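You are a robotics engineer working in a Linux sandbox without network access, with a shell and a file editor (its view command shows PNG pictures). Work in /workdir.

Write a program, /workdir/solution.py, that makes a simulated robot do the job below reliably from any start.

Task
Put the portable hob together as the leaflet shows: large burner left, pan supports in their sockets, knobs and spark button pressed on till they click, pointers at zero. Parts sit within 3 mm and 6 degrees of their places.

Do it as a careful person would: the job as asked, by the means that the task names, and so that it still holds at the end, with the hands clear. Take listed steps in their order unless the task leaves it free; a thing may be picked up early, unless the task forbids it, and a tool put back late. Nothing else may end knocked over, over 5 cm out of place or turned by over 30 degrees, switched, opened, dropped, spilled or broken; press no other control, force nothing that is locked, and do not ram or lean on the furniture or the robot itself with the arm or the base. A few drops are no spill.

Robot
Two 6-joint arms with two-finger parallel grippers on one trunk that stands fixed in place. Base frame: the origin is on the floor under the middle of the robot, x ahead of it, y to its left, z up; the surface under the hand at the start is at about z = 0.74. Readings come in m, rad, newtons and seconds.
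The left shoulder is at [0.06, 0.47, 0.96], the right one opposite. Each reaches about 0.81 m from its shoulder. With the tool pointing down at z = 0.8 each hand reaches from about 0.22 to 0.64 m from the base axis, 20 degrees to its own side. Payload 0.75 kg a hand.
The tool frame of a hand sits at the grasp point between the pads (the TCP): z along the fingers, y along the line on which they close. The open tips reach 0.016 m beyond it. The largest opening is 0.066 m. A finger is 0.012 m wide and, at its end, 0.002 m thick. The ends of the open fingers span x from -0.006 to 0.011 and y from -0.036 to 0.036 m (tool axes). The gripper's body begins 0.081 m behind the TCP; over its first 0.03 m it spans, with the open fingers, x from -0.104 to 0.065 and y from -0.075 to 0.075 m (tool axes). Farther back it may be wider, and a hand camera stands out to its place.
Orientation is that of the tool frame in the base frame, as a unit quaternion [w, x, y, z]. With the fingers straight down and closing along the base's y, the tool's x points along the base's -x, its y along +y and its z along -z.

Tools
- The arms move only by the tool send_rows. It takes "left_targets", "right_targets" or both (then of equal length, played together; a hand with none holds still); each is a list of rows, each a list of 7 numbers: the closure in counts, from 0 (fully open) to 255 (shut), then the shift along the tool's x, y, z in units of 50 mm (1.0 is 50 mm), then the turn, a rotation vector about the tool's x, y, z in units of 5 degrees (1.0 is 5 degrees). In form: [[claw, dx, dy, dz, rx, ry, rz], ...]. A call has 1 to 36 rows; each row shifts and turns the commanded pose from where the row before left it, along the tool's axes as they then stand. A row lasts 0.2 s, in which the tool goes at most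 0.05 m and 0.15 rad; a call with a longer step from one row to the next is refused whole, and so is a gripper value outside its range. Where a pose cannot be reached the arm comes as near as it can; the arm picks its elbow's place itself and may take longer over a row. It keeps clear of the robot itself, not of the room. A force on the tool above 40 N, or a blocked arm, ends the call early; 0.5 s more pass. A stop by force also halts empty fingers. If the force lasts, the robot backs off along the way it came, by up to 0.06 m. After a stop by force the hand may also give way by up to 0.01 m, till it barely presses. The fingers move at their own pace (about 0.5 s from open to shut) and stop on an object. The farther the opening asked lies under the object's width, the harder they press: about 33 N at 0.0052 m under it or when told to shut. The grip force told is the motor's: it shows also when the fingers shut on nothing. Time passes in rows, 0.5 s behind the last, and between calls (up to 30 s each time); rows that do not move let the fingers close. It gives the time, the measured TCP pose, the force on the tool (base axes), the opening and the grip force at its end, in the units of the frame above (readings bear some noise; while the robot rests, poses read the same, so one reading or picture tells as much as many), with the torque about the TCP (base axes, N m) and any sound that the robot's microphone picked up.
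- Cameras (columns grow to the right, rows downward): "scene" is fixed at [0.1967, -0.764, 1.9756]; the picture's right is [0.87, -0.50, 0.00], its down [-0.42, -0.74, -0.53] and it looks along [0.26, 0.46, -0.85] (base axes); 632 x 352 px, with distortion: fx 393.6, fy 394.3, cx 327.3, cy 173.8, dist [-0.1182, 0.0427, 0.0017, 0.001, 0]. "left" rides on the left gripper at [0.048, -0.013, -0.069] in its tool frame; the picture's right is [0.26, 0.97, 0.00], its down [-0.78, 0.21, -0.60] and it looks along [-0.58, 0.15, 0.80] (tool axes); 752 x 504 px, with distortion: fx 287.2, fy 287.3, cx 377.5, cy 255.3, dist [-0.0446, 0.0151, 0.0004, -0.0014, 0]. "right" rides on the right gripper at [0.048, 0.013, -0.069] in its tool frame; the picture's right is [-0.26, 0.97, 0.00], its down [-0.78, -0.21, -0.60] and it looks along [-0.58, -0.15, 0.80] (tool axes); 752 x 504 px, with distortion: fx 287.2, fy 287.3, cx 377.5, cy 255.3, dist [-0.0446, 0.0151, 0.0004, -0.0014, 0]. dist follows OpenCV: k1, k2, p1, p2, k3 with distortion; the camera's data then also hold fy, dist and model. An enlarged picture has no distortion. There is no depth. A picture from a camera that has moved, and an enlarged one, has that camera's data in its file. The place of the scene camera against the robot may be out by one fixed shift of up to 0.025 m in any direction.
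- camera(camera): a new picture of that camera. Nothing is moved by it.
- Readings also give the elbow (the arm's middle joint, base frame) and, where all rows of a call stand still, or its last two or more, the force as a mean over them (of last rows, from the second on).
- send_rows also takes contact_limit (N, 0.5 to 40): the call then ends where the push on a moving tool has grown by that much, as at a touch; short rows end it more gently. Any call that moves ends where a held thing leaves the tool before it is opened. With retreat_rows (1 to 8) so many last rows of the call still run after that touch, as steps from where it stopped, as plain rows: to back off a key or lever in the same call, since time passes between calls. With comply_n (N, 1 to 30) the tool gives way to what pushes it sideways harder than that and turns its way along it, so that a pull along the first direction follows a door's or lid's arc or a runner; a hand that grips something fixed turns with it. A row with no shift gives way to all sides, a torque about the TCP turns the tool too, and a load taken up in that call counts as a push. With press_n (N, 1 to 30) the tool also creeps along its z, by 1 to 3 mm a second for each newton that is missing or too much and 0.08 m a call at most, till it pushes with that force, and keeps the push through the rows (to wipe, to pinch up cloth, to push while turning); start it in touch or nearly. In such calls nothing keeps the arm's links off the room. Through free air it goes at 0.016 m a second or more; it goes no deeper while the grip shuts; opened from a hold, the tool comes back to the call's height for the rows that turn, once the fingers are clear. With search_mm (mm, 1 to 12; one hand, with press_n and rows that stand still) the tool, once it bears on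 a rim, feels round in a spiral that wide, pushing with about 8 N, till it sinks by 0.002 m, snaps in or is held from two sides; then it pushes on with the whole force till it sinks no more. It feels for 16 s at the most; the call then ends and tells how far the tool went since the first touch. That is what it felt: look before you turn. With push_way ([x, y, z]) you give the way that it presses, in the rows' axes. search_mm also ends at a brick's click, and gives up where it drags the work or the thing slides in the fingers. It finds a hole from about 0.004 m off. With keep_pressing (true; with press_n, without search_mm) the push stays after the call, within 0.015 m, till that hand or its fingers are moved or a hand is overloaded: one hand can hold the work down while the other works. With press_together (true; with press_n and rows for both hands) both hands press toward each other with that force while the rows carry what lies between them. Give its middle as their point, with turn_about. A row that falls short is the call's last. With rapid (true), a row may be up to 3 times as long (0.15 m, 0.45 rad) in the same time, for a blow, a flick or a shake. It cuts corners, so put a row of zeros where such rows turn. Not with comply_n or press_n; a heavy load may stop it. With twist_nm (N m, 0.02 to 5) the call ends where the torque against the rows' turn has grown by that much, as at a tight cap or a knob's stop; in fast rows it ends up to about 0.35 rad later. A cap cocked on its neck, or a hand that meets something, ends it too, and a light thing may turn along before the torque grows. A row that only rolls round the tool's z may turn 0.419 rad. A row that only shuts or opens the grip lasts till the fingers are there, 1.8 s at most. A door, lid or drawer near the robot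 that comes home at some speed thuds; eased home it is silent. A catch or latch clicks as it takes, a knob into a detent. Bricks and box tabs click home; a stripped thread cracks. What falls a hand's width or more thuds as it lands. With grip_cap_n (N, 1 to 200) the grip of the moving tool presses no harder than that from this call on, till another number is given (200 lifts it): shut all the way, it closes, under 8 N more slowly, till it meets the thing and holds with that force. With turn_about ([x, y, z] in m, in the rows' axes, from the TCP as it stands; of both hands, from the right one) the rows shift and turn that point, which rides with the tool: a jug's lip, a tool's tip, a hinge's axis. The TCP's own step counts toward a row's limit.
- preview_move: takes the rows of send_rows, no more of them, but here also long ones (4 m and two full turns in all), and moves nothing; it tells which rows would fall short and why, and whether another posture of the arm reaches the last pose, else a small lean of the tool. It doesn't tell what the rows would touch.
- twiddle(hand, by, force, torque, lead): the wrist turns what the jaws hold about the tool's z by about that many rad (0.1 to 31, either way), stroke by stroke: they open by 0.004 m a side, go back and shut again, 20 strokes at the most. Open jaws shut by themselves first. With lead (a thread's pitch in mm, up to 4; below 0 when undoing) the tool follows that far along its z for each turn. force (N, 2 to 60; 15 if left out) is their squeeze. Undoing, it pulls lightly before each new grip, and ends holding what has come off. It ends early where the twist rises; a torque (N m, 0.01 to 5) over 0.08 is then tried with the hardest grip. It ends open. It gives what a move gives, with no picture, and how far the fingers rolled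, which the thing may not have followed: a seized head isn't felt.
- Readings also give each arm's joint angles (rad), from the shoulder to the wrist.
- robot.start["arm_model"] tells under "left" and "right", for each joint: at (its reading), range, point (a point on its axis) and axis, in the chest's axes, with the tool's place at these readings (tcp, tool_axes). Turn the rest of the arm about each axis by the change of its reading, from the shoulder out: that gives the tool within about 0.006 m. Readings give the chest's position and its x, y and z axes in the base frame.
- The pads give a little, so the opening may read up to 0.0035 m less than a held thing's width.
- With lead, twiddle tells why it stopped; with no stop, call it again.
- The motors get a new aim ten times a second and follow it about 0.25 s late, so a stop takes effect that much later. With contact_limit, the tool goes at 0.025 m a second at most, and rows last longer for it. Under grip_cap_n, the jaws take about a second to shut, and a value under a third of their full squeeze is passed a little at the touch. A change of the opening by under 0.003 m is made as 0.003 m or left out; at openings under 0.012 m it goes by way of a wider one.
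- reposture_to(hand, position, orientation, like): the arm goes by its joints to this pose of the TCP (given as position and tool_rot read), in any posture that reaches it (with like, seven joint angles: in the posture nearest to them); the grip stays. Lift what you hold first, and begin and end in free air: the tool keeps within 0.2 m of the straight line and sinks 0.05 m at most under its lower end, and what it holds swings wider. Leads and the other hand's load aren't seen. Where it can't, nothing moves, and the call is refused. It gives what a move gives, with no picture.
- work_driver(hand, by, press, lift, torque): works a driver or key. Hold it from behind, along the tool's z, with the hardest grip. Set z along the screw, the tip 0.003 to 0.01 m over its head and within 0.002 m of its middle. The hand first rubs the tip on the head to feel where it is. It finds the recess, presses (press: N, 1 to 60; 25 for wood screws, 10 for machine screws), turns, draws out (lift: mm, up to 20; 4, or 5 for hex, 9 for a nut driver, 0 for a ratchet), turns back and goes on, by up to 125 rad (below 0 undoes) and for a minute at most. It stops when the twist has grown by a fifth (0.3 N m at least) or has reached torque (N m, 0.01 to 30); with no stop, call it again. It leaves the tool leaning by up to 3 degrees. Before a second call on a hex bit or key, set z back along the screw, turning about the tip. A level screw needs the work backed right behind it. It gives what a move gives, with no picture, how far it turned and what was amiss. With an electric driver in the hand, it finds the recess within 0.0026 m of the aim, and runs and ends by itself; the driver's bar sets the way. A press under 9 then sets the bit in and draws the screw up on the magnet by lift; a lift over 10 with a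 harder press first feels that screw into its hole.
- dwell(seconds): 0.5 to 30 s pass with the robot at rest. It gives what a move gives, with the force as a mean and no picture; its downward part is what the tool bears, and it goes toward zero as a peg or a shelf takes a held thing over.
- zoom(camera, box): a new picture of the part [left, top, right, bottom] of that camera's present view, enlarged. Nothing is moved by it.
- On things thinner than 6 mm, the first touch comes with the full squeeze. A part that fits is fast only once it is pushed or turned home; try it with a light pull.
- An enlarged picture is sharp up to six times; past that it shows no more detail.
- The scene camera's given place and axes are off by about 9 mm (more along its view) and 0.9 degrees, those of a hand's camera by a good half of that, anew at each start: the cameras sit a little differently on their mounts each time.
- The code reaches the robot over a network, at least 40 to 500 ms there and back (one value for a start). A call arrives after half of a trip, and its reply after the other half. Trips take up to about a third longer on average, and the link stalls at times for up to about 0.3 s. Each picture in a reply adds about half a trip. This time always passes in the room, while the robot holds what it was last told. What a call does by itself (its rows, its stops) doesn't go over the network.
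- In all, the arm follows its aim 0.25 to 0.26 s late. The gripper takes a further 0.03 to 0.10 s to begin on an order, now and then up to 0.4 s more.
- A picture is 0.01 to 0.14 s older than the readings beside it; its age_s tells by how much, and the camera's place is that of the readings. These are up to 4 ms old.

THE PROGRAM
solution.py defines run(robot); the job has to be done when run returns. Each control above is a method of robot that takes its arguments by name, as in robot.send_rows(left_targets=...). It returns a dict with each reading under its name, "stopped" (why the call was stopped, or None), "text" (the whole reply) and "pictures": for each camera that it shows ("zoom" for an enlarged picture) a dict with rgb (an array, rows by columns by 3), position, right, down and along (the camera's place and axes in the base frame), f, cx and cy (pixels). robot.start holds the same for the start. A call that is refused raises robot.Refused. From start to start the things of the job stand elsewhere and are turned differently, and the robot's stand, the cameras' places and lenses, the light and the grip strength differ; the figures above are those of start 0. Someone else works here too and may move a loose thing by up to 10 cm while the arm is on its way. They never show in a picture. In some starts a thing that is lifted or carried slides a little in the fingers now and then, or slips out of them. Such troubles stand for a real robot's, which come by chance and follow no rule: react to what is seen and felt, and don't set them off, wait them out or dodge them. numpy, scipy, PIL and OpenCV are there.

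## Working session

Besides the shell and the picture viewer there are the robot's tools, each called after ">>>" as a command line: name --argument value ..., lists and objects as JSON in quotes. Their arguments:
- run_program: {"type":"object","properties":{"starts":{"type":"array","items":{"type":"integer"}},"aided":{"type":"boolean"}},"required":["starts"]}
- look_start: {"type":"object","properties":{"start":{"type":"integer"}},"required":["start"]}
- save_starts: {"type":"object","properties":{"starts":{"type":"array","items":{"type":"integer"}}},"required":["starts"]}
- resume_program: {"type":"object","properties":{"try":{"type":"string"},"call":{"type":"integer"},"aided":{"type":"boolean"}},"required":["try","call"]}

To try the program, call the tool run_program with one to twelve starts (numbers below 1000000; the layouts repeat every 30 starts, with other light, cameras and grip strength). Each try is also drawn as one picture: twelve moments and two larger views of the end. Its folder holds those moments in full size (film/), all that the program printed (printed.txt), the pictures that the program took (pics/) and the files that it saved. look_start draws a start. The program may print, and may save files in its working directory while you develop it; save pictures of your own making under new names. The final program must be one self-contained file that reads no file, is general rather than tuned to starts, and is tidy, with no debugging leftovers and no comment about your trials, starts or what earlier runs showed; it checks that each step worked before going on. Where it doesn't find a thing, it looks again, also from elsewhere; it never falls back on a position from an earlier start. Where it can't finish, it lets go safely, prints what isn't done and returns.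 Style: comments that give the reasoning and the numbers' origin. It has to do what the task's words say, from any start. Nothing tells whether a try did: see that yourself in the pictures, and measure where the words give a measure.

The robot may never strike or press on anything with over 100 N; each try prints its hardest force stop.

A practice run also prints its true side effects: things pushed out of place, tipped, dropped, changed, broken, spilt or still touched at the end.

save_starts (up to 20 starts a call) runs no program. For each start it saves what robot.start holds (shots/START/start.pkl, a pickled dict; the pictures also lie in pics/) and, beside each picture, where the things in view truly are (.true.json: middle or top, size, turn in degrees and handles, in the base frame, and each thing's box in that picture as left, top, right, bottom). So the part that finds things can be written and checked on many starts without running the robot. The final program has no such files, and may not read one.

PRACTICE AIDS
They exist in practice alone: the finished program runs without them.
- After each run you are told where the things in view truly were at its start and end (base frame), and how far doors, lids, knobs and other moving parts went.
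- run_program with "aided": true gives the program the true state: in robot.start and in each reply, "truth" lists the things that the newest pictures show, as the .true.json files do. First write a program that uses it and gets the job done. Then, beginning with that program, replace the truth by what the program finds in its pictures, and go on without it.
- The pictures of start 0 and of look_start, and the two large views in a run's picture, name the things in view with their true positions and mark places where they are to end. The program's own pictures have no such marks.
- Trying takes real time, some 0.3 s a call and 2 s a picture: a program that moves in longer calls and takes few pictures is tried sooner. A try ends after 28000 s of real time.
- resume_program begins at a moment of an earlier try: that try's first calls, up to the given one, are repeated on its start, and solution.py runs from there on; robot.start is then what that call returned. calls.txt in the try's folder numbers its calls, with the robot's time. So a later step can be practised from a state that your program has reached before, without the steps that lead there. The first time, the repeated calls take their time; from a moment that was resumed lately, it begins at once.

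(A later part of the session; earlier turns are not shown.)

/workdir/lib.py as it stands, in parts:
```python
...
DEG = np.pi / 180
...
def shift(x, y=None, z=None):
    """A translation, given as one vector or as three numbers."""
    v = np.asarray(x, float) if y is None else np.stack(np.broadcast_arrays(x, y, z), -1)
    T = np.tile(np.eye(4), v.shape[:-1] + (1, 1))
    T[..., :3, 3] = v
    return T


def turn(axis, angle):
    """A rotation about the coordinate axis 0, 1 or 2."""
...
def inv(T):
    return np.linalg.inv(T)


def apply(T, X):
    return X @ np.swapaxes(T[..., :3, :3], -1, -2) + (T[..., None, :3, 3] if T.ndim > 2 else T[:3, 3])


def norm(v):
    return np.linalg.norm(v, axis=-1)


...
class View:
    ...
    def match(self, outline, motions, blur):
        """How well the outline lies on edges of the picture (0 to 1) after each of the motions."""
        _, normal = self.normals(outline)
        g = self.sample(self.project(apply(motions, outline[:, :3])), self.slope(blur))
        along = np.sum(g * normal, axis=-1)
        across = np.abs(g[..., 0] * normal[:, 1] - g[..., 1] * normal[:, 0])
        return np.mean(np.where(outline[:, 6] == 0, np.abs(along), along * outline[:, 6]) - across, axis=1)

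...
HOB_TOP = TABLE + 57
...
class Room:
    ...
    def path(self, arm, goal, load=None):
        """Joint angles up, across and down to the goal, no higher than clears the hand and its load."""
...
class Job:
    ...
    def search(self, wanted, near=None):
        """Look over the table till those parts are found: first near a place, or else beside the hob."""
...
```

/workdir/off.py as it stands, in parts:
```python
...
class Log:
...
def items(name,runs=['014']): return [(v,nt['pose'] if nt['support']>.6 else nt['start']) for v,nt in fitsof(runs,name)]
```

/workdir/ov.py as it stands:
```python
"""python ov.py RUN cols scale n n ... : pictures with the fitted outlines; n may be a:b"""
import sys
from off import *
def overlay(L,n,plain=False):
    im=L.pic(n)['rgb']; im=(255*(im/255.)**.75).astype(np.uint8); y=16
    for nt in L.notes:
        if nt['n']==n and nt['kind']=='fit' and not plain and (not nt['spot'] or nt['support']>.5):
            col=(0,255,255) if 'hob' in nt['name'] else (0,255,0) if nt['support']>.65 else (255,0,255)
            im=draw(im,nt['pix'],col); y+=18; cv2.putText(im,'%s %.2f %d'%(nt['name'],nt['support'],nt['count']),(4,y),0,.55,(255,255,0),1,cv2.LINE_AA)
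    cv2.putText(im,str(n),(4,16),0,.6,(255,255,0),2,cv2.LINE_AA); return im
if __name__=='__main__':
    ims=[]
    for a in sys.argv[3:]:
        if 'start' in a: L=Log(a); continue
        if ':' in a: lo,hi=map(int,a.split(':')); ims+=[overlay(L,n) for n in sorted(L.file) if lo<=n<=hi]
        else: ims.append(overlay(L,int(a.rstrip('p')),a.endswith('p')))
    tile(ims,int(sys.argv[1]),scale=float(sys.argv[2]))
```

>>> run_program --starts '[0,1,2,3,4,5,6,7]' --aided true

```text
start 0: the program ran to its end; ended at 866 s after 413 calls; force stops 0; side effects: none; picture: runs/016_start0/film.png
truly, at the start (base frame, m): portable hob middle [0.561, -0.106, 0.776], turned -87.0 degrees; drip liner middle [0.457, 0.29, 0.755], turned -89.0 degrees; large burner head middle [0.575, 0.168, 0.765], turned -89.0 degrees; large flame ring middle [0.567, -0.358, 0.756], turned -90.0 degrees; large burner cap middle [0.479, -0.358, 0.754], turned -90.0 degrees; pan support middle [0.442, -0.482, 0.779], turned -90.0 degrees; drip liner middle [0.617, 0.294, 0.755], turned -89.0 degrees; small burner head middle [0.66, 0.17, 0.765], turned -89.0 degrees; small flame ring middle [0.402, -0.358, 0.756], turned -90.0 degrees; small burner cap middle [0.649, -0.358, 0.754], turned -90.0 degrees; pan support middle [0.612, -0.482, 0.779], turned -90.0 degrees; hob knob middle [0.5, 0.161, 0.761], turned -64.0 degrees; hob knob middle [0.405, 0.159, 0.761], turned -129.0 degrees; spark button middle [0.452, 0.2, 0.757], turned -179.0 degrees; drip liner board middle [0.538, 0.247, 0.752], turned -89.0 degrees; pan support board middle [0.527, -0.44, 0.744], turned -90.0 degrees
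truly, at the end (base frame, m): portable hob middle [0.561, -0.106, 0.776], turned -87.0 degrees; drip liner middle [0.591, -0.193, 0.804], turned -41.0 degrees; large burner head middle [0.584, -0.014, 0.814], turned -62.0 degrees; large flame ring middle [0.584, -0.014, 0.833], turned -117.0 degrees; large burner cap middle [0.584, -0.013, 0.842], turned -137.0 degrees; pan support middle [0.591, -0.194, 0.828], turned -132.0 degrees; drip liner middle [0.584, -0.015, 0.804], turned -86.0 degrees; small burner head middle [0.591, -0.194, 0.814], turned -147.0 degrees; small burner cap middle [0.592, -0.194, 0.842], turned -78.0 degrees; pan support middle [0.585, -0.016, 0.828], turned -42.0 degrees; hob knob middle [0.471, -0.2, 0.812], turned -86.0 degrees; hob knob middle [0.463, -0.02, 0.812], turned -88.0 degrees; spark button middle [0.467, -0.11, 0.808], turned -95.0 degrees; pan support board middle [0.527, -0.44, 0.744], turned -90.0 degrees; drip liner board middle [0.538, 0.247, 0.752], turned -89.0 degrees
calls 413 cpu 192

start 1: the program ran to its end; ended at 1185 s after 649 calls; force stops 0; side effects: none; picture: runs/016_start1/film.png
truly, at the start (base frame, m): portable hob middle [0.526, -0.106, 0.776], turned -92.0 degrees; drip liner middle [0.468, 0.318, 0.755], turned -90.0 degrees; large burner head middle [0.584, 0.194, 0.765], turned -90.0 degrees; large flame ring middle [0.567, -0.358, 0.756], turned -90.0 degrees; large burner cap middle [0.479, -0.358, 0.754], turned -90.0 degrees; pan support middle [0.442, -0.482, 0.779], turned -90.0 degrees; drip liner middle [0.628, 0.319, 0.755], turned -90.0 degrees; small burner head middle [0.669, 0.195, 0.765], turned -90.0 degrees; small flame ring middle [0.402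, -0.358, 0.756], turned -90.0 degrees; small burner cap middle [0.649, -0.358, 0.754], turned -90.0 degrees; pan support middle [0.612, -0.482, 0.779], turned -90.0 degrees; hob knob middle [0.509, 0.189, 0.761], turned -65.0 degrees; hob knob middle [0.414, 0.188, 0.761], turned -130.0 degrees; spark button middle [0.461, 0.228, 0.757], turned -180.0 degrees; drip liner board middle [0.548, 0.274, 0.752], turned -90.0 degrees; pan support board middle [0.527, -0.44, 0.744], turned -90.0 degrees
truly, at the end (base frame, m): portable hob middle [0.518, -0.112, 0.776], turned -92.0 degrees; drip liner middle [0.54, -0.202, 0.804], turned -45.0 degrees; large burner head middle [0.547, -0.024, 0.814], turned -58.0 degrees; large flame ring middle [0.547, -0.024, 0.833], turned -108.0 degrees; large burner cap middle [0.548, -0.024, 0.842], turned -129.0 degrees; pan support middle [0.539, -0.204, 0.828], turned -137.0 degrees; drip liner middle [0.548, -0.024, 0.804], turned -95.0 degrees; small burner head middle [0.54, -0.202, 0.814], turned -149.0 degrees; small burner cap middle [0.539, -0.202, 0.842], turned -62.0 degrees; pan support middle [0.548, -0.026, 0.828], turned -48.0 degrees; hob knob middle [0.51, 0.188, 0.761], turned -65.0 degrees; hob knob middle [0.42, -0.198, 0.812], turned -92.0 degrees; spark button middle [0.462, 0.228, 0.757], turned -180.0 degrees; pan support board middle [0.527, -0.44, 0.744], turned -90.0 degrees; drip liner board middle [0.549, 0.273, 0.752], turned -90.0 degrees; portable hob leaflet middle [0.848, -0.202, 0.873], turned -95.0 degrees
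Setback('the right knob could not be fitted')
calls 649 cpu 238

start 2: the program ran to its end; ended at 998 s after 471 calls; force stops 0; side effects: none; picture: runs/016_start2/film.png
truly, at the start (base frame, m): portable hob middle [0.558, -0.109, 0.776], turned -89.0 degrees; drip liner middle [0.459, 0.292, 0.755], turned -86.0 degrees; large burner head middle [0.582, 0.175, 0.765], turned -86.0 degrees; large flame ring middle [0.567, -0.358, 0.756], turned -90.0 degrees; large burner cap middle [0.479, -0.358, 0.754], turned -90.0 degrees; pan support middle [0.442, -0.482, 0.779], turned -90.0 degrees; drip liner middle [0.619, 0.302, 0.755], turned -86.0 degrees; small burner head middle [0.667, 0.18, 0.765], turned -86.0 degrees; small flame ring middle [0.402, -0.358, 0.756], turned -90.0 degrees; small burner cap middle [0.649, -0.358, 0.754], turned -90.0 degrees; pan support middle [0.612, -0.482, 0.779], turned -90.0 degrees; hob knob middle [0.507, 0.165, 0.761], turned -61.0 degrees; hob knob middle [0.412, 0.159, 0.761], turned -126.0 degrees; spark button middle [0.457, 0.202, 0.757], turned -176.0 degrees; drip liner board middle [0.542, 0.252, 0.752], turned -86.0 degrees; pan support board middle [0.527, -0.44, 0.744], turned -90.0 degrees
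truly, at the end (base frame, m): portable hob middle [0.558, -0.109, 0.776], turned -89.0 degrees; drip liner middle [0.586, -0.198, 0.804], turned -42.0 degrees; large burner head middle [0.584, -0.018, 0.814], turned -52.0 degrees; large flame ring middle [0.583, -0.019, 0.833], turned -114.0 degrees; large burner cap middle [0.584, -0.018, 0.842], turned 168.0 degrees; pan support middle [0.585, -0.197, 0.828], turned 46.0 degrees; drip liner middle [0.584, -0.019, 0.804], turned -76.0 degrees; small burner head middle [0.586, -0.198, 0.814], turned -94.0 degrees; small burner cap middle [0.585, -0.198, 0.842], turned -63.0 degrees; pan support middle [0.584, -0.017, 0.828], turned -44.0 degrees; hob knob middle [0.466, -0.2, 0.812], turned -90.0 degrees; hob knob middle [0.463, -0.02, 0.812], turned -89.0 degrees; spark button middle [0.464, -0.11, 0.808], turned -95.0 degrees; pan support board middle [0.527, -0.44, 0.744], turned -90.0 degrees; drip liner board middle [0.541, 0.252, 0.752], turned -86.0 degrees
calls 471 cpu 217

start 3: the program ran to its end; ended at 976 s after 470 calls; force stops 0; side effects: none; picture: runs/016_start3/film.png
truly, at the start (base frame, m): portable hob middle [0.572, -0.106, 0.776], turned -88.0 degrees; drip liner middle [0.472, 0.307, 0.755], turned -87.0 degrees; large burner head middle [0.593, 0.187, 0.765], turned -87.0 degrees; large flame ring middle [0.567, -0.358, 0.756], turned -90.0 degrees; large burner cap middle [0.479, -0.358, 0.754], turned -90.0 degrees; pan support middle [0.442, -0.482, 0.779], turned -90.0 degrees; drip liner middle [0.632, 0.314, 0.755], turned -87.0 degrees; small burner head middle [0.678, 0.192, 0.765], turned -87.0 degrees; small flame ring middle [0.402, -0.358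, 0.756], turned -90.0 degrees; small burner cap middle [0.649, -0.358, 0.754], turned -90.0 degrees; pan support middle [0.612, -0.482, 0.779], turned -90.0 degrees; hob knob middle [0.518, 0.179, 0.761], turned -62.0 degrees; hob knob middle [0.424, 0.174, 0.761], turned -127.0 degrees; spark button middle [0.469, 0.216, 0.757], turned -177.0 degrees; drip liner board middle [0.554, 0.266, 0.752], turned -87.0 degrees; pan support board middle [0.527, -0.44, 0.744], turned -90.0 degrees
truly, at the end (base frame, m): portable hob middle [0.57, -0.107, 0.776], turned -88.0 degrees; drip liner middle [0.598, -0.195, 0.804], turned -43.0 degrees; large burner head middle [0.593, -0.016, 0.814], turned -57.0 degrees; large flame ring middle [0.594, -0.016, 0.833], turned -119.0 degrees; large burner cap middle [0.594, -0.017, 0.842], turned 147.0 degrees; pan support middle [0.598, -0.196, 0.828], turned 47.0 degrees; drip liner middle [0.593, -0.017, 0.804], turned -81.0 degrees; small burner head middle [0.598, -0.195, 0.814], turned -90.0 degrees; small flame ring middle [0.598, -0.195, 0.833], turned -33.0 degrees; small burner cap middle [0.599, -0.196, 0.842], turned -58.0 degrees; pan support middle [0.593, -0.016, 0.828], turned -43.0 degrees; hob knob middle [0.478, -0.2, 0.812], turned -88.0 degrees; hob knob middle [0.473, -0.02, 0.812], turned -88.0 degrees; spark button middle [0.476, -0.11, 0.808], turned -127.0 degrees; pan support board middle [0.527, -0.44, 0.744], turned -90.0 degrees; drip liner board middle [0.554, 0.266, 0.752], turned -87.0 degrees
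calls 470 cpu 211

start 4: the program ran to its end; ended at 995 s after 419 calls; force stops 0; side effects: none; picture: runs/016_start4/film.png
truly, at the start (base frame, m): portable hob middle [0.542, -0.109, 0.776], turned -88.0 degrees; drip liner middle [0.455, 0.279, 0.755], turned -81.0 degrees; large burner head middle [0.588, 0.173, 0.765], turned -81.0 degrees; large flame ring middle [0.567, -0.358, 0.756], turned -90.0 degrees; large burner cap middle [0.479, -0.358, 0.754], turned -90.0 degrees; pan support middle [0.442, -0.482, 0.779], turned -90.0 degrees; drip liner middle [0.613, 0.304, 0.755], turned -81.0 degrees; small burner head middle [0.672, 0.187, 0.765], turned -81.0 degrees; small flame ring middle [0.402, -0.358, 0.756], turned -90.0 degrees; small burner cap middle [0.649, -0.358, 0.754], turned -90.0 degrees; pan support middle [0.612, -0.482, 0.779], turned -90.0 degrees; hob knob middle [0.515, 0.157, 0.761], turned -56.0 degrees; hob knob middle [0.421, 0.142, 0.761], turned -121.0 degrees; spark button middle [0.462, 0.189, 0.757], turned -171.0 degrees; pan support board middle [0.527, -0.44, 0.744], turned -90.0 degrees; drip liner board middle [0.541, 0.247, 0.752], turned -81.0 degrees
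truly, at the end (base frame, m): portable hob middle [0.542, -0.109, 0.776], turned -88.0 degrees; drip liner middle [0.572, -0.197, 0.804], turned -35.0 degrees; large burner head middle [0.565, -0.017, 0.814], turned -58.0 degrees; large flame ring middle [0.565, -0.017, 0.833], turned -116.0 degrees; large burner cap middle [0.565, -0.017, 0.842], turned -137.0 degrees; pan support middle [0.572, -0.198, 0.828], turned -133.0 degrees; drip liner middle [0.565, -0.019, 0.804], turned -85.0 degrees; small burner head middle [0.571, -0.197, 0.814], turned -97.0 degrees; small flame ring middle [0.572, -0.197, 0.833], turned -22.0 degrees; small burner cap middle [0.573, -0.197, 0.842], turned -72.0 degrees; pan support middle [0.565, -0.017, 0.828], turned -43.0 degrees; hob knob middle [0.444, -0.022, 0.812], turned -87.0 degrees; hob knob middle [0.452, -0.202, 0.812], turned -88.0 degrees; spark button middle [0.448, -0.112, 0.808], turned 122.0 degrees; pan support board middle [0.527, -0.44, 0.744], turned -90.0 degrees; drip liner board middle [0.541, 0.247, 0.752], turned -81.0 degrees
calls 419 cpu 193

start 5: the program ran to its end; ended at 1286 s after 554 calls; force stops 0; side effects: none; picture: runs/016_start5/film.png
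truly, at the start (base frame, m): portable hob middle [0.561, -0.11, 0.776], turned -90.0 degrees; drip liner middle [0.481, 0.301, 0.755], turned -96.0 degrees; large burner head middle [0.584, 0.165, 0.765], turned -96.0 degrees; large flame ring middle [0.568, -0.36, 0.756], turned -91.0 degrees; large burner cap middle [0.48, -0.359, 0.754], turned -91.0 degrees; pan support middle [0.441, -0.483, 0.779], turned -91.0 degrees; drip liner middle [0.641, 0.285, 0.755], turned -96.0 degrees; small burner head middle [0.668, 0.157, 0.765], turned -96.0 degrees; small flame ring middle [0.403, -0.358, 0.756], turned -91.0 degrees; small burner cap middle [0.65, -0.361, 0.754], turned -91.0 degrees; pan support middle [0.611, -0.485, 0.779], turned -91.0 degrees; hob knob middle [0.509, 0.167, 0.761], turned -71.0 degrees; hob knob middle [0.414, 0.177, 0.761], turned -136.0 degrees; spark button middle [0.465, 0.212, 0.757], turned 174.0 degrees; drip liner board middle [0.557, 0.248, 0.752], turned -96.0 degrees; pan support board middle [0.527, -0.442, 0.744], turned -91.0 degrees
truly, at the end (base frame, m): portable hob middle [0.561, -0.11, 0.776], turned -90.0 degrees; drip liner middle [0.587, -0.2, 0.804], turned -50.0 degrees; large burner head middle [0.586, -0.02, 0.814], turned -56.0 degrees; large flame ring middle [0.587, -0.02, 0.833], turned -116.0 degrees; large burner cap middle [0.586, -0.019, 0.842], turned 148.0 degrees; pan support middle [0.589, -0.199, 0.828], turned 45.0 degrees; drip liner middle [0.587, -0.021, 0.804], turned -94.0 degrees; small burner head middle [0.586, -0.2, 0.814], turned -101.0 degrees; small flame ring middle [0.587, -0.2, 0.833], turned -56.0 degrees; small burner cap middle [0.588, -0.2, 0.842], turned -71.0 degrees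; pan support middle [0.588, -0.018, 0.828], turned -45.0 degrees; hob knob middle [0.509, 0.167, 0.761], turned -71.0 degrees; hob knob middle [0.467, -0.2, 0.812], turned -90.0 degrees; spark button middle [0.465, 0.212, 0.757], turned 174.0 degrees; drip liner board middle [0.557, 0.248, 0.752], turned -96.0 degrees; pan support board middle [0.527, -0.442, 0.744], turned -91.0 degrees
Setback('the spark button could not be fitted')
calls 554 cpu 280

start 6: the program ran to its end; ended at 929 s after 459 calls; force stops 0; side effects: none; picture: runs/016_start6/film.png
truly, at the start (base frame, m): portable hob middle [0.558, -0.103, 0.776], turned -92.0 degrees; drip liner middle [0.468, 0.304, 0.755], turned -98.0 degrees; large burner head middle [0.565, 0.164, 0.765], turned -98.0 degrees; large flame ring middle [0.567, -0.358, 0.756], turned -90.0 degrees; large burner cap middle [0.479, -0.358, 0.754], turned -90.0 degrees; pan support middle [0.442, -0.482, 0.779], turned -90.0 degrees; drip liner middle [0.626, 0.282, 0.755], turned -98.0 degrees; small burner head middle [0.649, 0.153, 0.765], turned -98.0 degrees; small flame ring middle [0.402, -0.358, 0.756], turned -90.0 degrees; small burner cap middle [0.649, -0.358, 0.754], turned -90.0 degrees; pan support middle [0.612, -0.482, 0.779], turned -90.0 degrees; hob knob middle [0.49, 0.169, 0.761], turned -73.0 degrees; hob knob middle [0.395, 0.182, 0.761], turned -138.0 degrees; spark button middle [0.448, 0.216, 0.757], turned 172.0 degrees; drip liner board middle [0.541, 0.248, 0.752], turned -98.0 degrees
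truly, at the end (base frame, m): portable hob middle [0.558, -0.103, 0.776], turned -92.0 degrees; drip liner middle [0.588, -0.014, 0.804], turned -80.0 degrees; large burner head middle [0.588, -0.014, 0.814], turned -57.0 degrees; large flame ring middle [0.588, -0.013, 0.833], turned -118.0 degrees; large burner cap middle [0.588, -0.014, 0.842], turned 154.0 degrees; pan support middle [0.583, -0.192, 0.828], turned 44.0 degrees; drip liner middle [0.582, -0.193, 0.804], turned -79.0 degrees; small burner head middle [0.581, -0.194, 0.814], turned -99.0 degrees; small burner cap middle [0.582, -0.194, 0.842], turned -62.0 degrees; pan support middle [0.588, -0.014, 0.828], turned -47.0 degrees; hob knob middle [0.462, -0.19, 0.812], turned -91.0 degrees; hob knob middle [0.467, -0.01, 0.812], turned -92.0 degrees; spark button middle [0.464, -0.1, 0.808], turned -131.0 degrees; pan support board middle [0.527, -0.44, 0.744], turned -90.0 degrees; drip liner board middle [0.541, 0.248, 0.752], turned -98.0 degrees
calls 459 cpu 219

start 7: the program ran to its end; ended at 931 s after 436 calls; force stops 0; side effects: none; picture: runs/016_start7/film.png
truly, at the start (base frame, m): portable hob middle [0.52, -0.106, 0.776], turned -88.0 degrees; drip liner middle [0.478, 0.318, 0.755], turned -91.0 degrees; large burner head middle [0.59, 0.191, 0.765], turned -91.0 degrees; large flame ring middle [0.553, -0.362, 0.756], turned -92.0 degrees; large burner cap middle [0.465, -0.359, 0.754], turned -92.0 degrees; pan support middle [0.424, -0.482, 0.779], turned -92.0 degrees; drip liner middle [0.638, 0.315, 0.755], turned -91.0 degrees; small burner head middle [0.675, 0.189, 0.765], turned -91.0 degrees; small flame ring middle [0.388, -0.356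, 0.756], turned -92.0 degrees; small burner cap middle [0.635, -0.364, 0.754], turned -92.0 degrees; pan support middle [0.594, -0.487, 0.779], turned -92.0 degrees; hob knob middle [0.515, 0.187, 0.761], turned -66.0 degrees; hob knob middle [0.42, 0.189, 0.761], turned -131.0 degrees; spark button middle [0.469, 0.228, 0.757], turned 179.0 degrees; pan support board middle [0.51, -0.442, 0.744], turned -92.0 degrees; drip liner board middle [0.557, 0.271, 0.752], turned -91.0 degrees
truly, at the end (base frame, m): portable hob middle [0.52, -0.106, 0.776], turned -88.0 degrees; drip liner middle [0.55, -0.193, 0.804], turned -58.0 degrees; large burner head middle [0.543, -0.014, 0.814], turned -87.0 degrees; large flame ring middle [0.544, -0.014, 0.833], turned -103.0 degrees; large burner cap middle [0.544, -0.015, 0.842], turned -149.0 degrees; pan support middle [0.55, -0.195, 0.828], turned -132.0 degrees; drip liner middle [0.543, -0.016, 0.804], turned -111.0 degrees; small burner head middle [0.55, -0.195, 0.814], turned -159.0 degrees; small burner cap middle [0.551, -0.195, 0.842], turned -90.0 degrees; pan support middle [0.543, -0.014, 0.828], turned -43.0 degrees; hob knob middle [0.423, -0.02, 0.812], turned -88.0 degrees; hob knob middle [0.43, -0.2, 0.812], turned -88.0 degrees; spark button middle [0.427, -0.11, 0.808], turned 86.0 degrees; pan support board middle [0.51, -0.442, 0.744], turned -92.0 degrees; drip liner board middle [0.557, 0.271, 0.752], turned -91.0 degrees
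calls 436 cpu 206
```

```bash
cd /workdir && cat > sm.py <<'E'
"""python sm.py RUN : per start: setbacks, sounds, tries per place, max force"""
import sys,glob,re,os
from off import *
for d in sorted(glob.glob('/workdir/runs/'+sys.argv[1]+'*'),key=lambda d:int(re.findall(r'start(\d+)',d)[0])):
    print('==',os.path.basename(d)); n=0; cur=None; tries=[]; last=''
    for l in open(d+'/log.txt'):
        l=l.rstrip(); m=re.match(r'n(\d+) t(\d+)',l)
        if m: n=int(m[1])
        if 'ROUTE' in l:
            cur=[re.search(r'ROUTE (.*?) (left|right) az',l)[1],0,n]; tries.append(cur)
        elif ' mv ' in l and re.search(r'mv . 2 by',l) and 'held vs' in last and cur: cur[1]+=1
        elif 'SEATED' in l:
            o=[float(x) for x in re.findall(r'-?\d+\.\d*',l.split('[')[-1])] if '[' in l else [99]
            if 'False' in l and o[0]<20 or 'True' in l and (o[0]>1.7 or abs(o[1])>1.7 or o[2]>3): print('  ',l)
        elif not m and not l.startswith(('CHECK','  File','    ','Traceback')) and 'snap' not in l: print('   n%d'%n,l[:170])
        last=l
    print('   multi:',[(a,b,c) for a,b,c in tries if b>1])
    L=Log(d); F=[(round(norm(np.array(l[3][s+'_mean force']))),l[0]) for l in L.log if l[1]=='send_rows' for s in('left','right') if s+'_mean force' in l[3] and s+'_targets' in l[2]]
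    print('   forces',sorted(F)[::-1][:6])
E
python sm.py 016
```

```text
== 016_start0
   n259 small burner cap: it has moved
   n298 t627 SEATED? left pan support True [1.8 1.4 0.6]
   multi: [('right drip liner', 2, 43), ('right drip liner', 2, 72), ('large burner cap', 2, 230)]
   forces [(19, 408), (19, 362), (16, 387), (16, 385), (15, 247), (15, 145)]
== 016_start1
   n206   call 207 send_rows stopped in row 5 (right hand): the held thing left the tool; the commanded pose is now the measured one []
   n206 small flame ring: stopped in row 5 (right hand): the held thing left the tool; the commanded pose is now the measured one
   n237   call 238 send_rows stopped in row 5 (right hand): the held thing left the tool; the commanded pose is now the measured one []
   n237 large burner cap: stopped in row 5 (right hand): the held thing left the tool; the commanded pose is now the measured one
   n265 small burner cap: it has moved
   n303 t650 SEATED? left pan support True [1.8 0.2 0.3]
   n366 t785 SEATED? right knob False [ 1.5 -3.3  1.9]
   n373   call 374 send_rows None ['heard: pop']
   n388 t818 SEATED? right knob False [1.6 3.7 1.9]
   n395   call 396 send_rows None ['heard: pop']
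   n411 t850 SEATED? right knob False [1.9 4.  2.1]
   n419   call 420 send_rows None ['heard: pop']
   n434 t882 SEATED? right knob False [1.5 3.5 1.9]
   n441   call 442 send_rows None ['heard: pop']
   n457 t915 SEATED? right knob False [1.3 2.9 1.7]
   n464   call 465 send_rows None ['heard: pop']
   n480 t947 SEATED? right knob False [1.5 3.5 1.9]
   n487   call 488 send_rows None ['heard: pop']
   n501 t978 SEATED? right knob False [ 1.5 -3.2  1.1]
   n508   call 509 send_rows None ['heard: pop']
   n524 t1010 SEATED? right knob False [1.8 3.5 2.1]
   n530   call 531 send_rows None ['heard: pop']
   n547 t1042 SEATED? right knob False [1.3 2.7 1.8]
   n554   call 555 send_rows None ['heard: pop']
   n570 t1075 SEATED? right knob False [1.6 3.3 2. ]
   n578   call 579 send_rows None ['heard: pop']
   n594 t1108 SEATED? right knob False [1.6 3.2 1.9]
   n601   call 602 send_rows None ['heard: pop']
   n625 t1152 SEATED? right knob False [1.4 2.7 1.8]
   n633   call 634 send_rows None ['heard: pop']
   n649 t1185 SEATED? right knob False [ 1.7 -3.6  1.3]
   n649 <run_path>.Setback: the right knob could not be fitted
   multi: [('right drip liner', 2, 62), ('right knob', 2, 594)]
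   forces [(38, 441), (37, 633), (37, 554), (37, 508), (37, 464), (37, 395)]
== 016_start2
   n57   call 58 send_rows stopped in row 5 (left hand): the held thing left the tool; the commanded pose is now the measured one []
   n57 right drip liner: stopped in row 5 (left hand): the held thing left the tool; the commanded pose is now the measured one
   n127 left drip liner: it is not where it was expected
   n239 t535 SEATED? large flame ring True [ 0.9 -0.6  3.8]
   n274 large burner cap: it is not where it was expected
   n289   call 290 send_rows stopped in row 6 (right hand): the held thing left the tool; the commanded pose is now the measured one []
   n289 large burner cap: stopped in row 6 (right hand): the held thing left the tool; the commanded pose is now the measured one
   n384 t818 SEATED? right pan support True [2.  1.4 0.2]
   n428 t906 SEATED? right knob True [ 1.  -1.8  2. ]
   multi: [('right drip liner', 3, 83), ('large burner cap', 3, 295)]
   forces [(19, 466), (16, 467), (16, 460), (16, 397), (16, 319), (15, 440)]
== 016_start3
   n360 t783 SEATED? right knob False [1.5 3.  1.6]
   n367   call 368 send_rows None ['heard: pop']
   n383 t818 SEATED? right knob False [ 1.3 -2.9  1. ]
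   n390   call 391 send_rows None ['heard: pop']
   n406 t851 SEATED? right knob True [1.1 2.1 1.3]
   multi: [('right drip liner', 2, 62), ('left drip liner', 3, 91), ('large burner cap', 2, 232), ('spark button', 3, 406)]
   forces [(35, 390), (35, 367), (28, 465), (20, 433), (20, 402), (19, 423)]
== 016_start4
   n233 t571 SEATED? large flame ring True [1.9 1.1 1.1]
   multi: [('right drip liner', 2, 68), ('right drip liner', 2, 96)]
   forces [(21, 414), (16, 302), (16, 225), (15, 391), (15, 368), (15, 213)]
== 016_start5
   n115 t294 SEATED? right drip liner False [ 3.7 -1.8  0.5]
   n164 left drip liner: it is not where it was expected
   n361 t809 SEATED? left pan support False [ 2.8 -1.1  2.2]
   n439 right knob: it is not where it was expected
   n459 right knob: something else lies in its place
   n474 right knob: something else lies in its place
   n489 right knob: something else lies in its place
   n528 spark button: something else lies in its place
   n532 spark button: something else lies in its place
   n536 spark button: something else lies in its place
   n540 spark button: something else lies in its place
   n544 spark button: something else lies in its place
   n548 spark button: something else lies in its place
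   n552 spark button: something else lies in its place
   n554 <run_path>.Setback: the spark button could not be fitted
   multi: [('right drip liner', 4, 64), ('right drip liner', 2, 115), ('small burner head', 2, 193)]
   forces [(18, 521), (16, 369), (16, 366), (16, 284), (16, 209), (15, 520)]
== 016_start6
   n107 left drip liner: it is not where it was expected
   n212 large flame ring: it is not where it was expected
   n331 t686 SEATED? right pan support False [2.4 1.4 0.8]
   n357 t733 SEATED? right pan support True [ 2.3 -0.4  0.2]
   n435 t884 SEATED? spark button True [ 0.9 -1.9  2.5]
   multi: [('right drip liner', 3, 65), ('left drip liner', 2, 109), ('right pan support', 2, 331), ('right knob', 2, 357)]
   forces [(28, 454), (18, 407), (16, 453), (16, 446), (16, 275), (15, 452)]
== 016_start7
   n221 large flame ring: it is not where it was expected
   n226 t502 SEATED? large flame ring False [0.9 4.7 2.3]
   n246 t539 SEATED? large flame ring True [ 2.2 -0.1  1.3]
   multi: [('right drip liner', 4, 64), ('left pan support', 2, 302)]
   forces [(20, 431), (16, 430), (15, 403), (15, 377), (15, 358), (15, 318)]
```

```bash
cd /workdir && cat > lg.sh <<'E'
#!/bin/bash
# lg.sh RUN a b [all]
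d=$(ls -d /workdir/runs/$1* | head -1)
awk -v a=$2 -v b=$3 '{ if (match($0,/^n[0-9]+/)) n=substr($0,2,RLENGTH-1)+0; if (n>=a && n<=b) print }' $d/log.txt | grep -v "^  File\|^    " | ( [ -z "$4" ] && grep -v "fit hob" || cat ) | sed 's/  */ /g; s/\[ /[/g; s/ \]/]/g'
E
chmod +x lg.sh; ./lg.sh 016_start7 64 115 all
```

```text
n64 t190 fit Liner57 sup 0.65 n 104 d [-0.6 0.1 -0.] [-0.6 0.6 -0.3]
n64 t190 fit hob_outline sup 0.94 n 180 d [0.1 0. 0.1] [0.3 0.4 -0.3]
n64 t190 SEATED? right drip liner False [180.6 0.3 0.7]
n64 t190 ROUTE right drip liner right az 71 lean 43 bot -> az 87 lean 43 bot [0. -90. 0.]
n65 t195 mv l 1 by [-207.8 369.7 190.8] err [0.6 -1.2 0.4] dq [-7 2 -2 4 0 -5] F [5 -2 2] w 10.6
n66 t199 mv r 2 by [191.4 322.4 -189.9] err [-1.2 -3.2 -3.6] dq [-4 0 12 8 -2 -8] F [-3 -1 2] w 9.8
n67 t199 fit Liner57 sup 0.54 n 67 d [0.4 -0.7 -0.] [-1.6 -2.7 -0.6]
n68 t201 mv r 1 by [5.7 16.3 -14.9] err [-0.6 2.3 0.] dq [4 0 4 15 -8 -10] F [-5 -3 2] w 9.8
n69 t201 fit Liner57 sup 0.63 n 74 d [-0.1 -0.3 0.] [0.5 1.1 0.1]
n70 t204 mv r 1 by [5.6 13.7 -16.4] err [0.2 0.8 2.] dq [-1 -2 0 11 2 -7] F [-6 -3 1] w 9.8
n71 t205 mv r 1 by [-0.2 -0.8 -2.] err [0.6 0.4 1.9] dq [-1 -2 -2 2 2 -4] F [-1 0 1] w 9.8
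n72 t207 opening (0,) 1.4 28.2
n73 t209 mv r 1 by [0. 0. 28.] err [-0.4 0.2 -1.6] dq [0 4 -3 -2 3 2] F [7 5 -4] w 1.4
n74 t212 mv r 3 by [20.7 -181.1 15.8] err [1.6 -3.6 -1.4] dq [-6 3 -2 -3 0 0] F [1 0 2] w 1.4
n75 t212 held Liner57 sup 0.88 n 87 d [-0.1 -0.6 -2.9] [1. 1. 0.2]
n75 t212 fit hob_outline sup 0.95 n 112 d [-0.1 -0.1 -0.1] [-1. -0.9 -0.8]
n75 t212 held vs seat [-1.3 -1.9 1.5 0. -2.1 41.7]
n76 t215 mv r 1 by [-2. 1.7 -10.8] err [-1. 0.2 -2.] dq [1 3 1 -2 0 3] F [-2 -1 1] w 1.4
n77 t215 held Liner57 sup 0.88 n 87 d [0.1 -0. -0.] [0. 0. 0.1]
n77 t215 fit hob_outline sup 0.86 n 89 d [-0.1 -0.1 -0.1] [-0.8 -0.2 -0.8]
n77 t215 held vs seat [0. 0.4 0. -1.2 0.2 28.8]
n78 t218 mv r 1 by [1.1 0.4 -6.] err [0.1 -0.2 -0.7] dq [0 2 -2 -3 1 1] F [-1 0 0] w 1.4
n79 t218 held Liner57 sup 0.85 n 84 d [0. 0. 0.] [-0. -0.1 -0.1]
n79 t218 fit hob_outline sup 0.88 n 105 d [-0.1 -0.2 -0.1] [-0.9 -0.3 0.]
n79 t218 held vs seat [-0. 0.2 0. 0. -0.2 21.3]
n80 t222 mv r 2 by [-0.1 0.1 -13.4] err [0.1 0. -0.3] dq [0 1 -1 -1 0 0] F [0 0 2] w 1.4
n81 t222 held Liner57 sup 0.75 n 74 d [0. -0. -0.] [0. -0. -0.1]
n81 t222 fit hob_outline sup 0.80 n 113 d [-0.1 -0.2 -0.1] [-0.9 -0.4 -1.3]
n81 t222 held vs seat [-0.1 0. 0. 0.2 -0.1 9.]
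n82 t226 mv r 1 by [-0.2 -0. -11.1] err [0.8 0.7 3.1] dq [1 -5 -2 1 2 2] F [0 0 3] w 1.4
n83 t226 held Liner57 sup 0.62 n 61 d [-0.2 0. 0.] [0. 0. -0.]
n83 t226 fit hob_outline sup 0.66 n 89 d [-0.3 0.2 -0.1] [-1.8 -3.5 1.5]
n83 t226 held vs seat [0.2 -0.8 -0. 3.3 2.5 -1.6]
n84 t231 mv r 1 by [0. 0. 41.6] err [-1.4 0.6 -1.9] dq [2 2 2 -2 0 2] F [8 1 -4] w 1.4
n85 t231 held Liner57 sup 0.92 n 91 d [0. -0. -0.] [0. 0. 0.1]
n85 t231 fit hob_outline sup 0.97 n 116 d [-0.1 -0. -0.1] [-1.4 0.2 -1.2]
n85 t231 held vs seat [-1.3 -3.4 0.1 0.6 0.7 41.5]
n86 t234 mv r 1 by [0.4 -0.8 -9.7] err [-1.5 0.1 1.7] dq [1 -10 13 3 -6 -2] F [-8 0 1] w 1.4
n87 t234 held Liner57 sup 0.87 n 86 d [0.1 -0. -0.] [0. -0. 0.1]
n87 t234 fit hob_outline sup 0.94 n 102 d [-0. -0.1 -0.] [-0.8 -0. -0.2]
n87 t234 held vs seat [-0.1 0.1 -0.3 -1.4 1.1 31.6]
n88 t237 mv r 1 by [2.1 -0.3 -8.7] err [-1.4 0.8 0.9] dq [2 -5 7 1 -2 -1] F [-6 0 2] w 1.4
n89 t237 held Liner57 sup 0.88 n 87 d [0.1 0. 0.] [-0. 0. -0.1]
n89 t237 fit hob_outline sup 0.97 n 115 d [-0.1 -0.2 -0.1] [-1.3 -0.1 -0.1]
n89 t237 held vs seat [0. 0. 0.1 -0.3 1.2 23.7]
n90 t241 mv r 2 by [0.8 -0.9 -15.7] err [-0.9 1.1 -2.] dq [2 6 -3 -1 3 5] F [-4 0 2] w 1.4
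n91 t241 held Liner57 sup 0.62 n 61 d [0. 0. 0.] [0. -0. -0.2]
n91 t241 fit hob_outline sup 0.83 n 116 d [-0. -0.2 -0.] [-1.8 0.1 -0.8]
n91 t241 held vs seat [0.2 0.5 -0. -0.1 1. 6.9]
n92 t245 mv r 1 by [0.6 -0.8 -9.] err [1.5 0.5 2.3] dq [0 -1 -5 1 3 1] F [-2 -2 7] w 1.4
n93 t245 held Liner57 sup 0.62 n 61 d [-0.7 -0. -0.1] [0.1 0.1 -0.6]
n93 t245 fit hob_outline sup 0.69 n 93 d [-0.4 -0.2 0.1] [-1.8 -2.9 0.7]
n93 t245 held vs seat [0.8 -1. -0. 2.7 2.2 -0.4]
n94 t249 mv r 1 by [0. 0. 40.4] err [0.7 0.2 -2.9] dq [0 10 -8 -1 3 0] F [8 1 -4] w 1.4
n95 t249 held Liner57 sup 0.87 n 87 d [0.8 0.1 0.3] [0.2 -0.2 1.2]
n95 t249 fit hob_outline sup 0.90 n 104 d [-0.1 -0.1 -0.] [-1.2 -0.5 -1.]
n95 t249 held vs seat [-1.2 -3.1 0.1 2.5 0.6 38.]
n96 t252 mv r 1 by [-1.3 -1.7 -6.4] err [1.9 1. -0.7] dq [2 4 -5 0 -6 0] F [-7 -1 0] w 1.4
n97 t252 held Liner57 sup 0.86 n 85 d [0. 0. 0.1] [0.1 0.1 -0.5]
n97 t252 fit hob_outline sup 0.88 n 94 d [-0.1 -0.1 -0.1] [-0.4 -0.6 -0.4]
n97 t252 held vs seat [-0.2 -0.1 -0.1 1.6 -0.2 29.9]
n98 t255 mv r 1 by [-1.3 -0.8 -7.] err [-1. 0.4 -0.] dq [2 -4 7 0 -6 4] F [0 0 1] w 1.4
n99 t255 held Liner57 sup 0.87 n 86 d [-0. 0. 0.] [0. 0. -0.1]
n99 t255 fit hob_outline sup 0.93 n 109 d [-0.1 -0.2 -0.1] [-0.8 -0.6 -0.5]
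n99 t255 held vs seat [0.1 0.2 -0.3 -0.2 0.4 23.]
n100 t259 mv r 2 by [0.7 -0.3 -15.] err [-0.4 0.6 0.1] dq [1 0 1 1 0 1] F [-3 0 2] w 1.4
n101 t259 held Liner57 sup 0.76 n 75 d [-0. 0. 0.] [-0. -0.1 -0.2]
n101 t259 fit hob_outline sup 0.80 n 114 d [-0.1 -0.2 -0.1] [-1.2 -0.2 -0.7]
n101 t259 held vs seat [0.1 0.1 -0. 0. 0. 8.6]
n102 t263 mv r 1 by [0. -0.1 -10.6] err [0.8 0.5 1.9] dq [0 -2 -1 3 1 1] F [-1 -1 3] w 1.4
n103 t263 held Liner57 sup 0.67 n 68 d [-0.8 0.4 0.1] [-0. -0.2 2.9]
n103 t263 fit hob_outline sup 0.67 n 91 d [-0.3 0.1 -0.] [-2.3 -2.9 0.5]
n103 t263 held vs seat [1. -0.8 -0. 4.3 3.5 -3.1]
n104 t268 mv r 1 by [0. 0. 43.1] err [-0.3 -1.1 -0.5] dq [-2 -1 3 0 0 -2] F [9 1 -3] w 1.4
n105 t268 held Liner57 sup 0.90 n 90 d [0.5 -0.1 -0.3] [-0.2 0.2 -2.1]
n105 t268 fit hob_outline sup 0.97 n 115 d [-0.1 -0.1 -0.1] [-0.9 -0.7 -0.6]
n105 t268 held vs seat [-1. -3.7 0.2 1. -0.1 42.7]
n106 t271 mv r 1 by [-0.4 -0.4 -10.7] err [-0.4 -0.2 0.4] dq [0 -2 2 0 0 -7] F [-8 -1 1] w 1.4
n107 t271 held Liner57 sup 0.87 n 87 d [0.2 -0. -0.1] [-0. 0.1 -0.2]
n107 t271 fit hob_outline sup 0.94 n 101 d [-0. 0.1 -0.] [-1.8 0.3 -1.]
n107 t271 held vs seat [-0.5 -0.3 0.3 -0.5 -1.3 32.]
n108 t274 mv r 1 by [-0.5 1.3 -9.3] err [1.1 -0.4 0.2] dq [-1 2 -4 0 0 3] F [-2 -1 1] w 1.4
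n109 t274 held Liner57 sup 0.86 n 86 d [0.1 -0. -0.] [0. 0. -0.2]
n109 t274 fit hob_outline sup 0.91 n 107 d [-0.1 -0.1 -0.1] [-0.9 -0. -0.6]
n109 t274 held vs seat [0.1 0.2 -0.1 0.3 -0.5 22.8]
n110 t278 mv r 2 by [-0.4 0.2 -14.8] err [-2. -0.5 -1.4] dq [-1 2 1 -3 7 6] F [-5 0 1] w 1.4
n111 t278 held Liner57 sup 0.74 n 73 d [-0. -0. -0.1] [-0.1 0.1 -0.8]
n111 t278 fit hob_outline sup 0.83 n 116 d [-0.1 -0.2 -0.] [-1.6 -0.3 -0.6]
n111 t278 held vs seat [0.4 0.6 -0. -1.7 0.2 7.2]
n112 t282 mv r 1 by [1.5 0.7 -9.2] err [0. 0.7 2.2] dq [0 -3 -2 1 5 1] F [-2 -1 4] w 1.4
n113 t282 held Liner57 sup 0.64 n 63 d [-0.3 -0. -0.] [0. -0. 0.]
n113 t282 fit hob_outline sup 0.77 n 105 d [-0.1 -0.1 -0.1] [-1.7 -0.9 -0.3]
n113 t282 held vs seat [0.4 -0.4 0.2 0.8 1.1 0.3]
n114 t285 opening (10.0,) 10.6 0.0
n115 t287 mv r 1 by [-1.1 -28.6 30.5] err [0.4 0.1 0.7] dq [0 1 -4 0 4 2] F [8 1 -3] w 10.6
```

```bash
cd /workdir && python ov.py 2 0.85 016_start7 79 81 83 93
```

```text
(no output)
```

View /workdir/v/m.png

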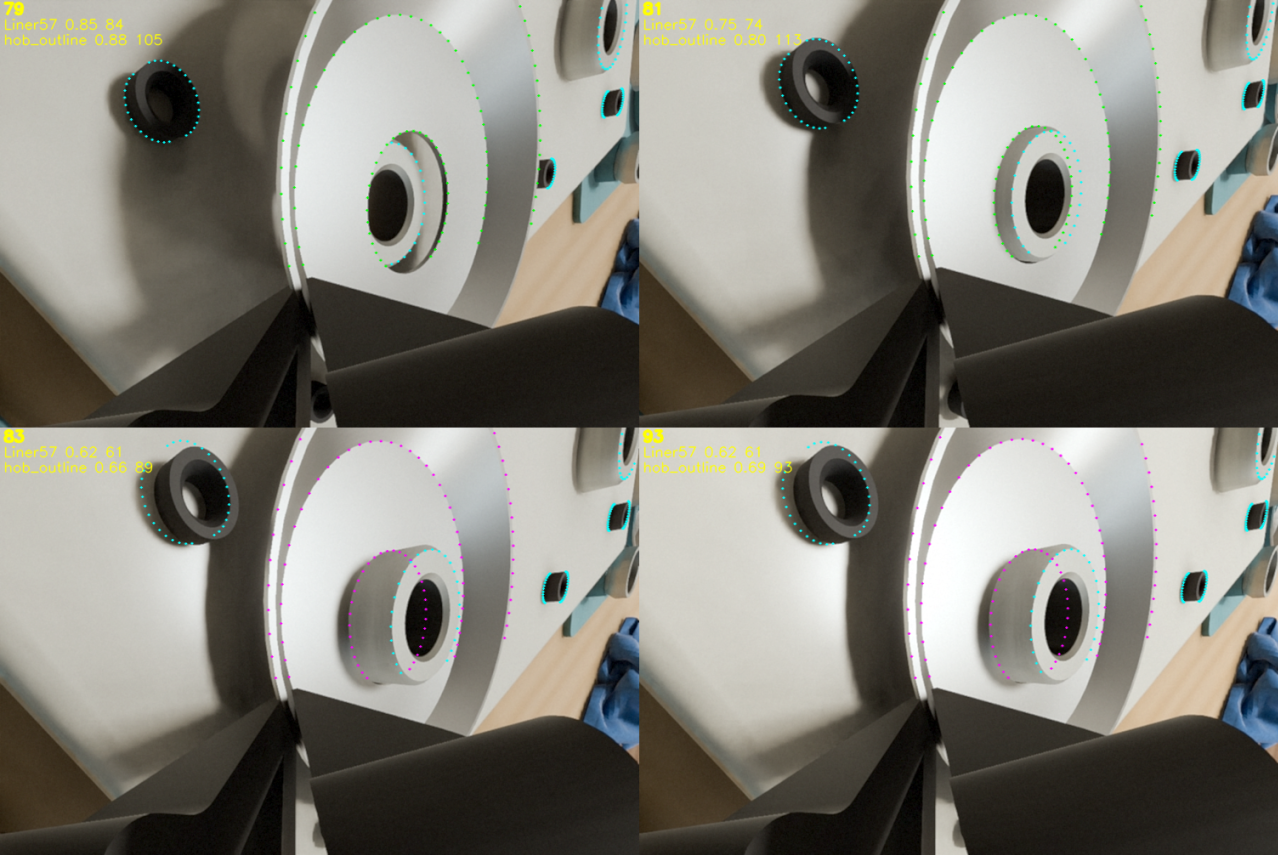

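```bash
cd /workdir && cat > fin.py <<'E'
"""python fin.py RUN : true offsets at the end, from the last truth that shows each thing (aided runs)"""
import sys,re
from off import *
def hobpose(t): return shift(t['centre'][0]*1e3,t['centre'][1]*1e3,HOB_TOP)@turn(2,(t['yaw']+90)*DEG)@shift(23,0,0)
if __name__=='__main__':
  for d in sorted(glob.glob('/workdir/runs/'+sys.argv[1]+'*')):
    L=Log(d); seen={}
    for n,name,kw,r in L.log:
        tr=r.get('truth') or []; h=[t for t in tr if t['name']=='portable hob']
        if name!='zoom' or not h: continue
        H=hobpose(h[0])
        for t in tr:
            p=apply(inv(H),np.r_[np.array(t['centre'][:2]),t['foot_top_z'][0]]*1e3)
            if abs(p[1])<100 and p[2]>-3 and 'portable' not in t['name']: seen[t['name'].split()[-1],int(round(p[1]/90))]=(p,t)
    print(d[-10:],' '.join('%s%+d(%.1f %.1f %.1f)'%(k[0][:3],k[1],p[0]+120*(p[0]<-60),p[1]-90*k[1],p[2]) for k,(p,t) in sorted(seen.items())))
  print(t)
E
python fin.py 016
```

```text
Traceback (most recent call last):
  File "/workdir/fin.py", line 13, in <module>
    p=apply(inv(H),np.r_[np.array(t['centre'][:2]),t['foot_top_z'][0]]*1e3)
                                                   ~^^^^^^^^^^^^^^
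KeyError: 'foot_top_z'
```

```bash
cd /workdir && python - <<'E'
from off import *
L=Log('016_start5')
for t in L.by[361][3]['truth']: print(t)
E
tail -5 runs/016_start5/printed.txt
```

```text
{'name': 'portable hob', 'centre': [0.561, -0.11, 0.776], 'size': [0.37, 0.258, 0.073], 'yaw': -90.0, 'tilt': 0, 'foot_top_z': [0.74, 0.813]}
{'name': 'drip liner', 'centre': [0.587, -0.2, 0.804], 'size': [0.116, 0.113, 0.014], 'yaw': -50.0, 'tilt': 0, 'foot_top_z': [0.797, 0.811]}
{'name': 'large burner head', 'centre': [0.586, -0.02, 0.814], 'size': [0.058, 0.058, 0.033], 'yaw': -56.0, 'tilt': 0, 'foot_top_z': [0.798, 0.831]}
{'name': 'large flame ring', 'centre': [0.587, -0.02, 0.833], 'size': [0.058, 0.058, 0.016], 'yaw': -116.0, 'tilt': 0, 'foot_top_z': [0.825, 0.841]}
{'name': 'large burner cap', 'centre': [0.586, -0.019, 0.842], 'size': [0.058, 0.058, 0.013], 'yaw': 148.0, 'tilt': 0, 'foot_top_z': [0.835, 0.848]}
{'name': 'pan support', 'centre': [0.441, -0.483, 0.779], 'size': [0.142, 0.142, 0.062], 'yaw': -91.0, 'tilt': 0, 'foot_top_z': [0.748, 0.81]}
{'name': 'drip liner', 'centre': [0.587, -0.021, 0.804], 'size': [0.116, 0.113, 0.014], 'yaw': -94.0, 'tilt': 0, 'foot_top_z': [0.797, 0.811]}
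{'name': 'small burner head', 'centre': [0.586, -0.2, 0.814], 'size': [0.044, 0.044, 0.033], 'yaw': -101.0, 'tilt': 0, 'foot_top_z': [0.798, 0.831]}
{'name': 'small flame ring', 'centre': [0.587, -0.2, 0.833], 'size': [0.044, 0.044, 0.016], 'yaw': -56.0, 'tilt': 0, 'foot_top_z': [0.825, 0.841]}
{'name': 'small burner cap', 'centre': [0.588, -0.2, 0.842], 'size': [0.044, 0.044, 0.013], 'yaw': -71.0, 'tilt': 0, 'foot_top_z': [0.835, 0.848]}
{'name': 'pan support', 'centre': [0.589, -0.018, 0.828], 'size': [0.142, 0.142, 0.062], 'yaw': -45.0, 'tilt': 0, 'foot_top_z': [0.797, 0.859]}
{'name': 'hob knob', 'centre': [0.509, 0.167, 0.761], 'size': [0.036, 0.034, 0.027], 'yaw': -71.0, 'tilt': 0, 'foot_top_z': [0.748, 0.775]}
{'name': 'hob knob', 'centre': [0.414, 0.177, 0.761], 'size': [0.036, 0.034, 0.027], 'yaw': -136.0, 'tilt': 0, 'foot_top_z': [0.748, 0.775]}
{'name': 'spark button', 'centre': [0.465, 0.212, 0.757], 'size': [0.018, 0.018, 0.018], 'yaw': 174.0, 'tilt': 0, 'foot_top_z': [0.748, 0.766]}
{'name': 'drip liner board', 'centre': [0.557, 0.248, 0.752], 'size': [0.25, 0.335, 0.024], 'yaw': -96.0, 'tilt': 0, 'foot_top_z': [0.74, 0.764]}
{'name': 'portable hob leaflet', 'centre': [0.845, -0.186, 0.873], 'size': [0.42, 0.193, 0.265], 'yaw': -91.0, 'tilt': 0, 'foot_top_z': [0.74, 1.005]}
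Setback('the spark button could not be fitted')
calls 554 cpu 280
```

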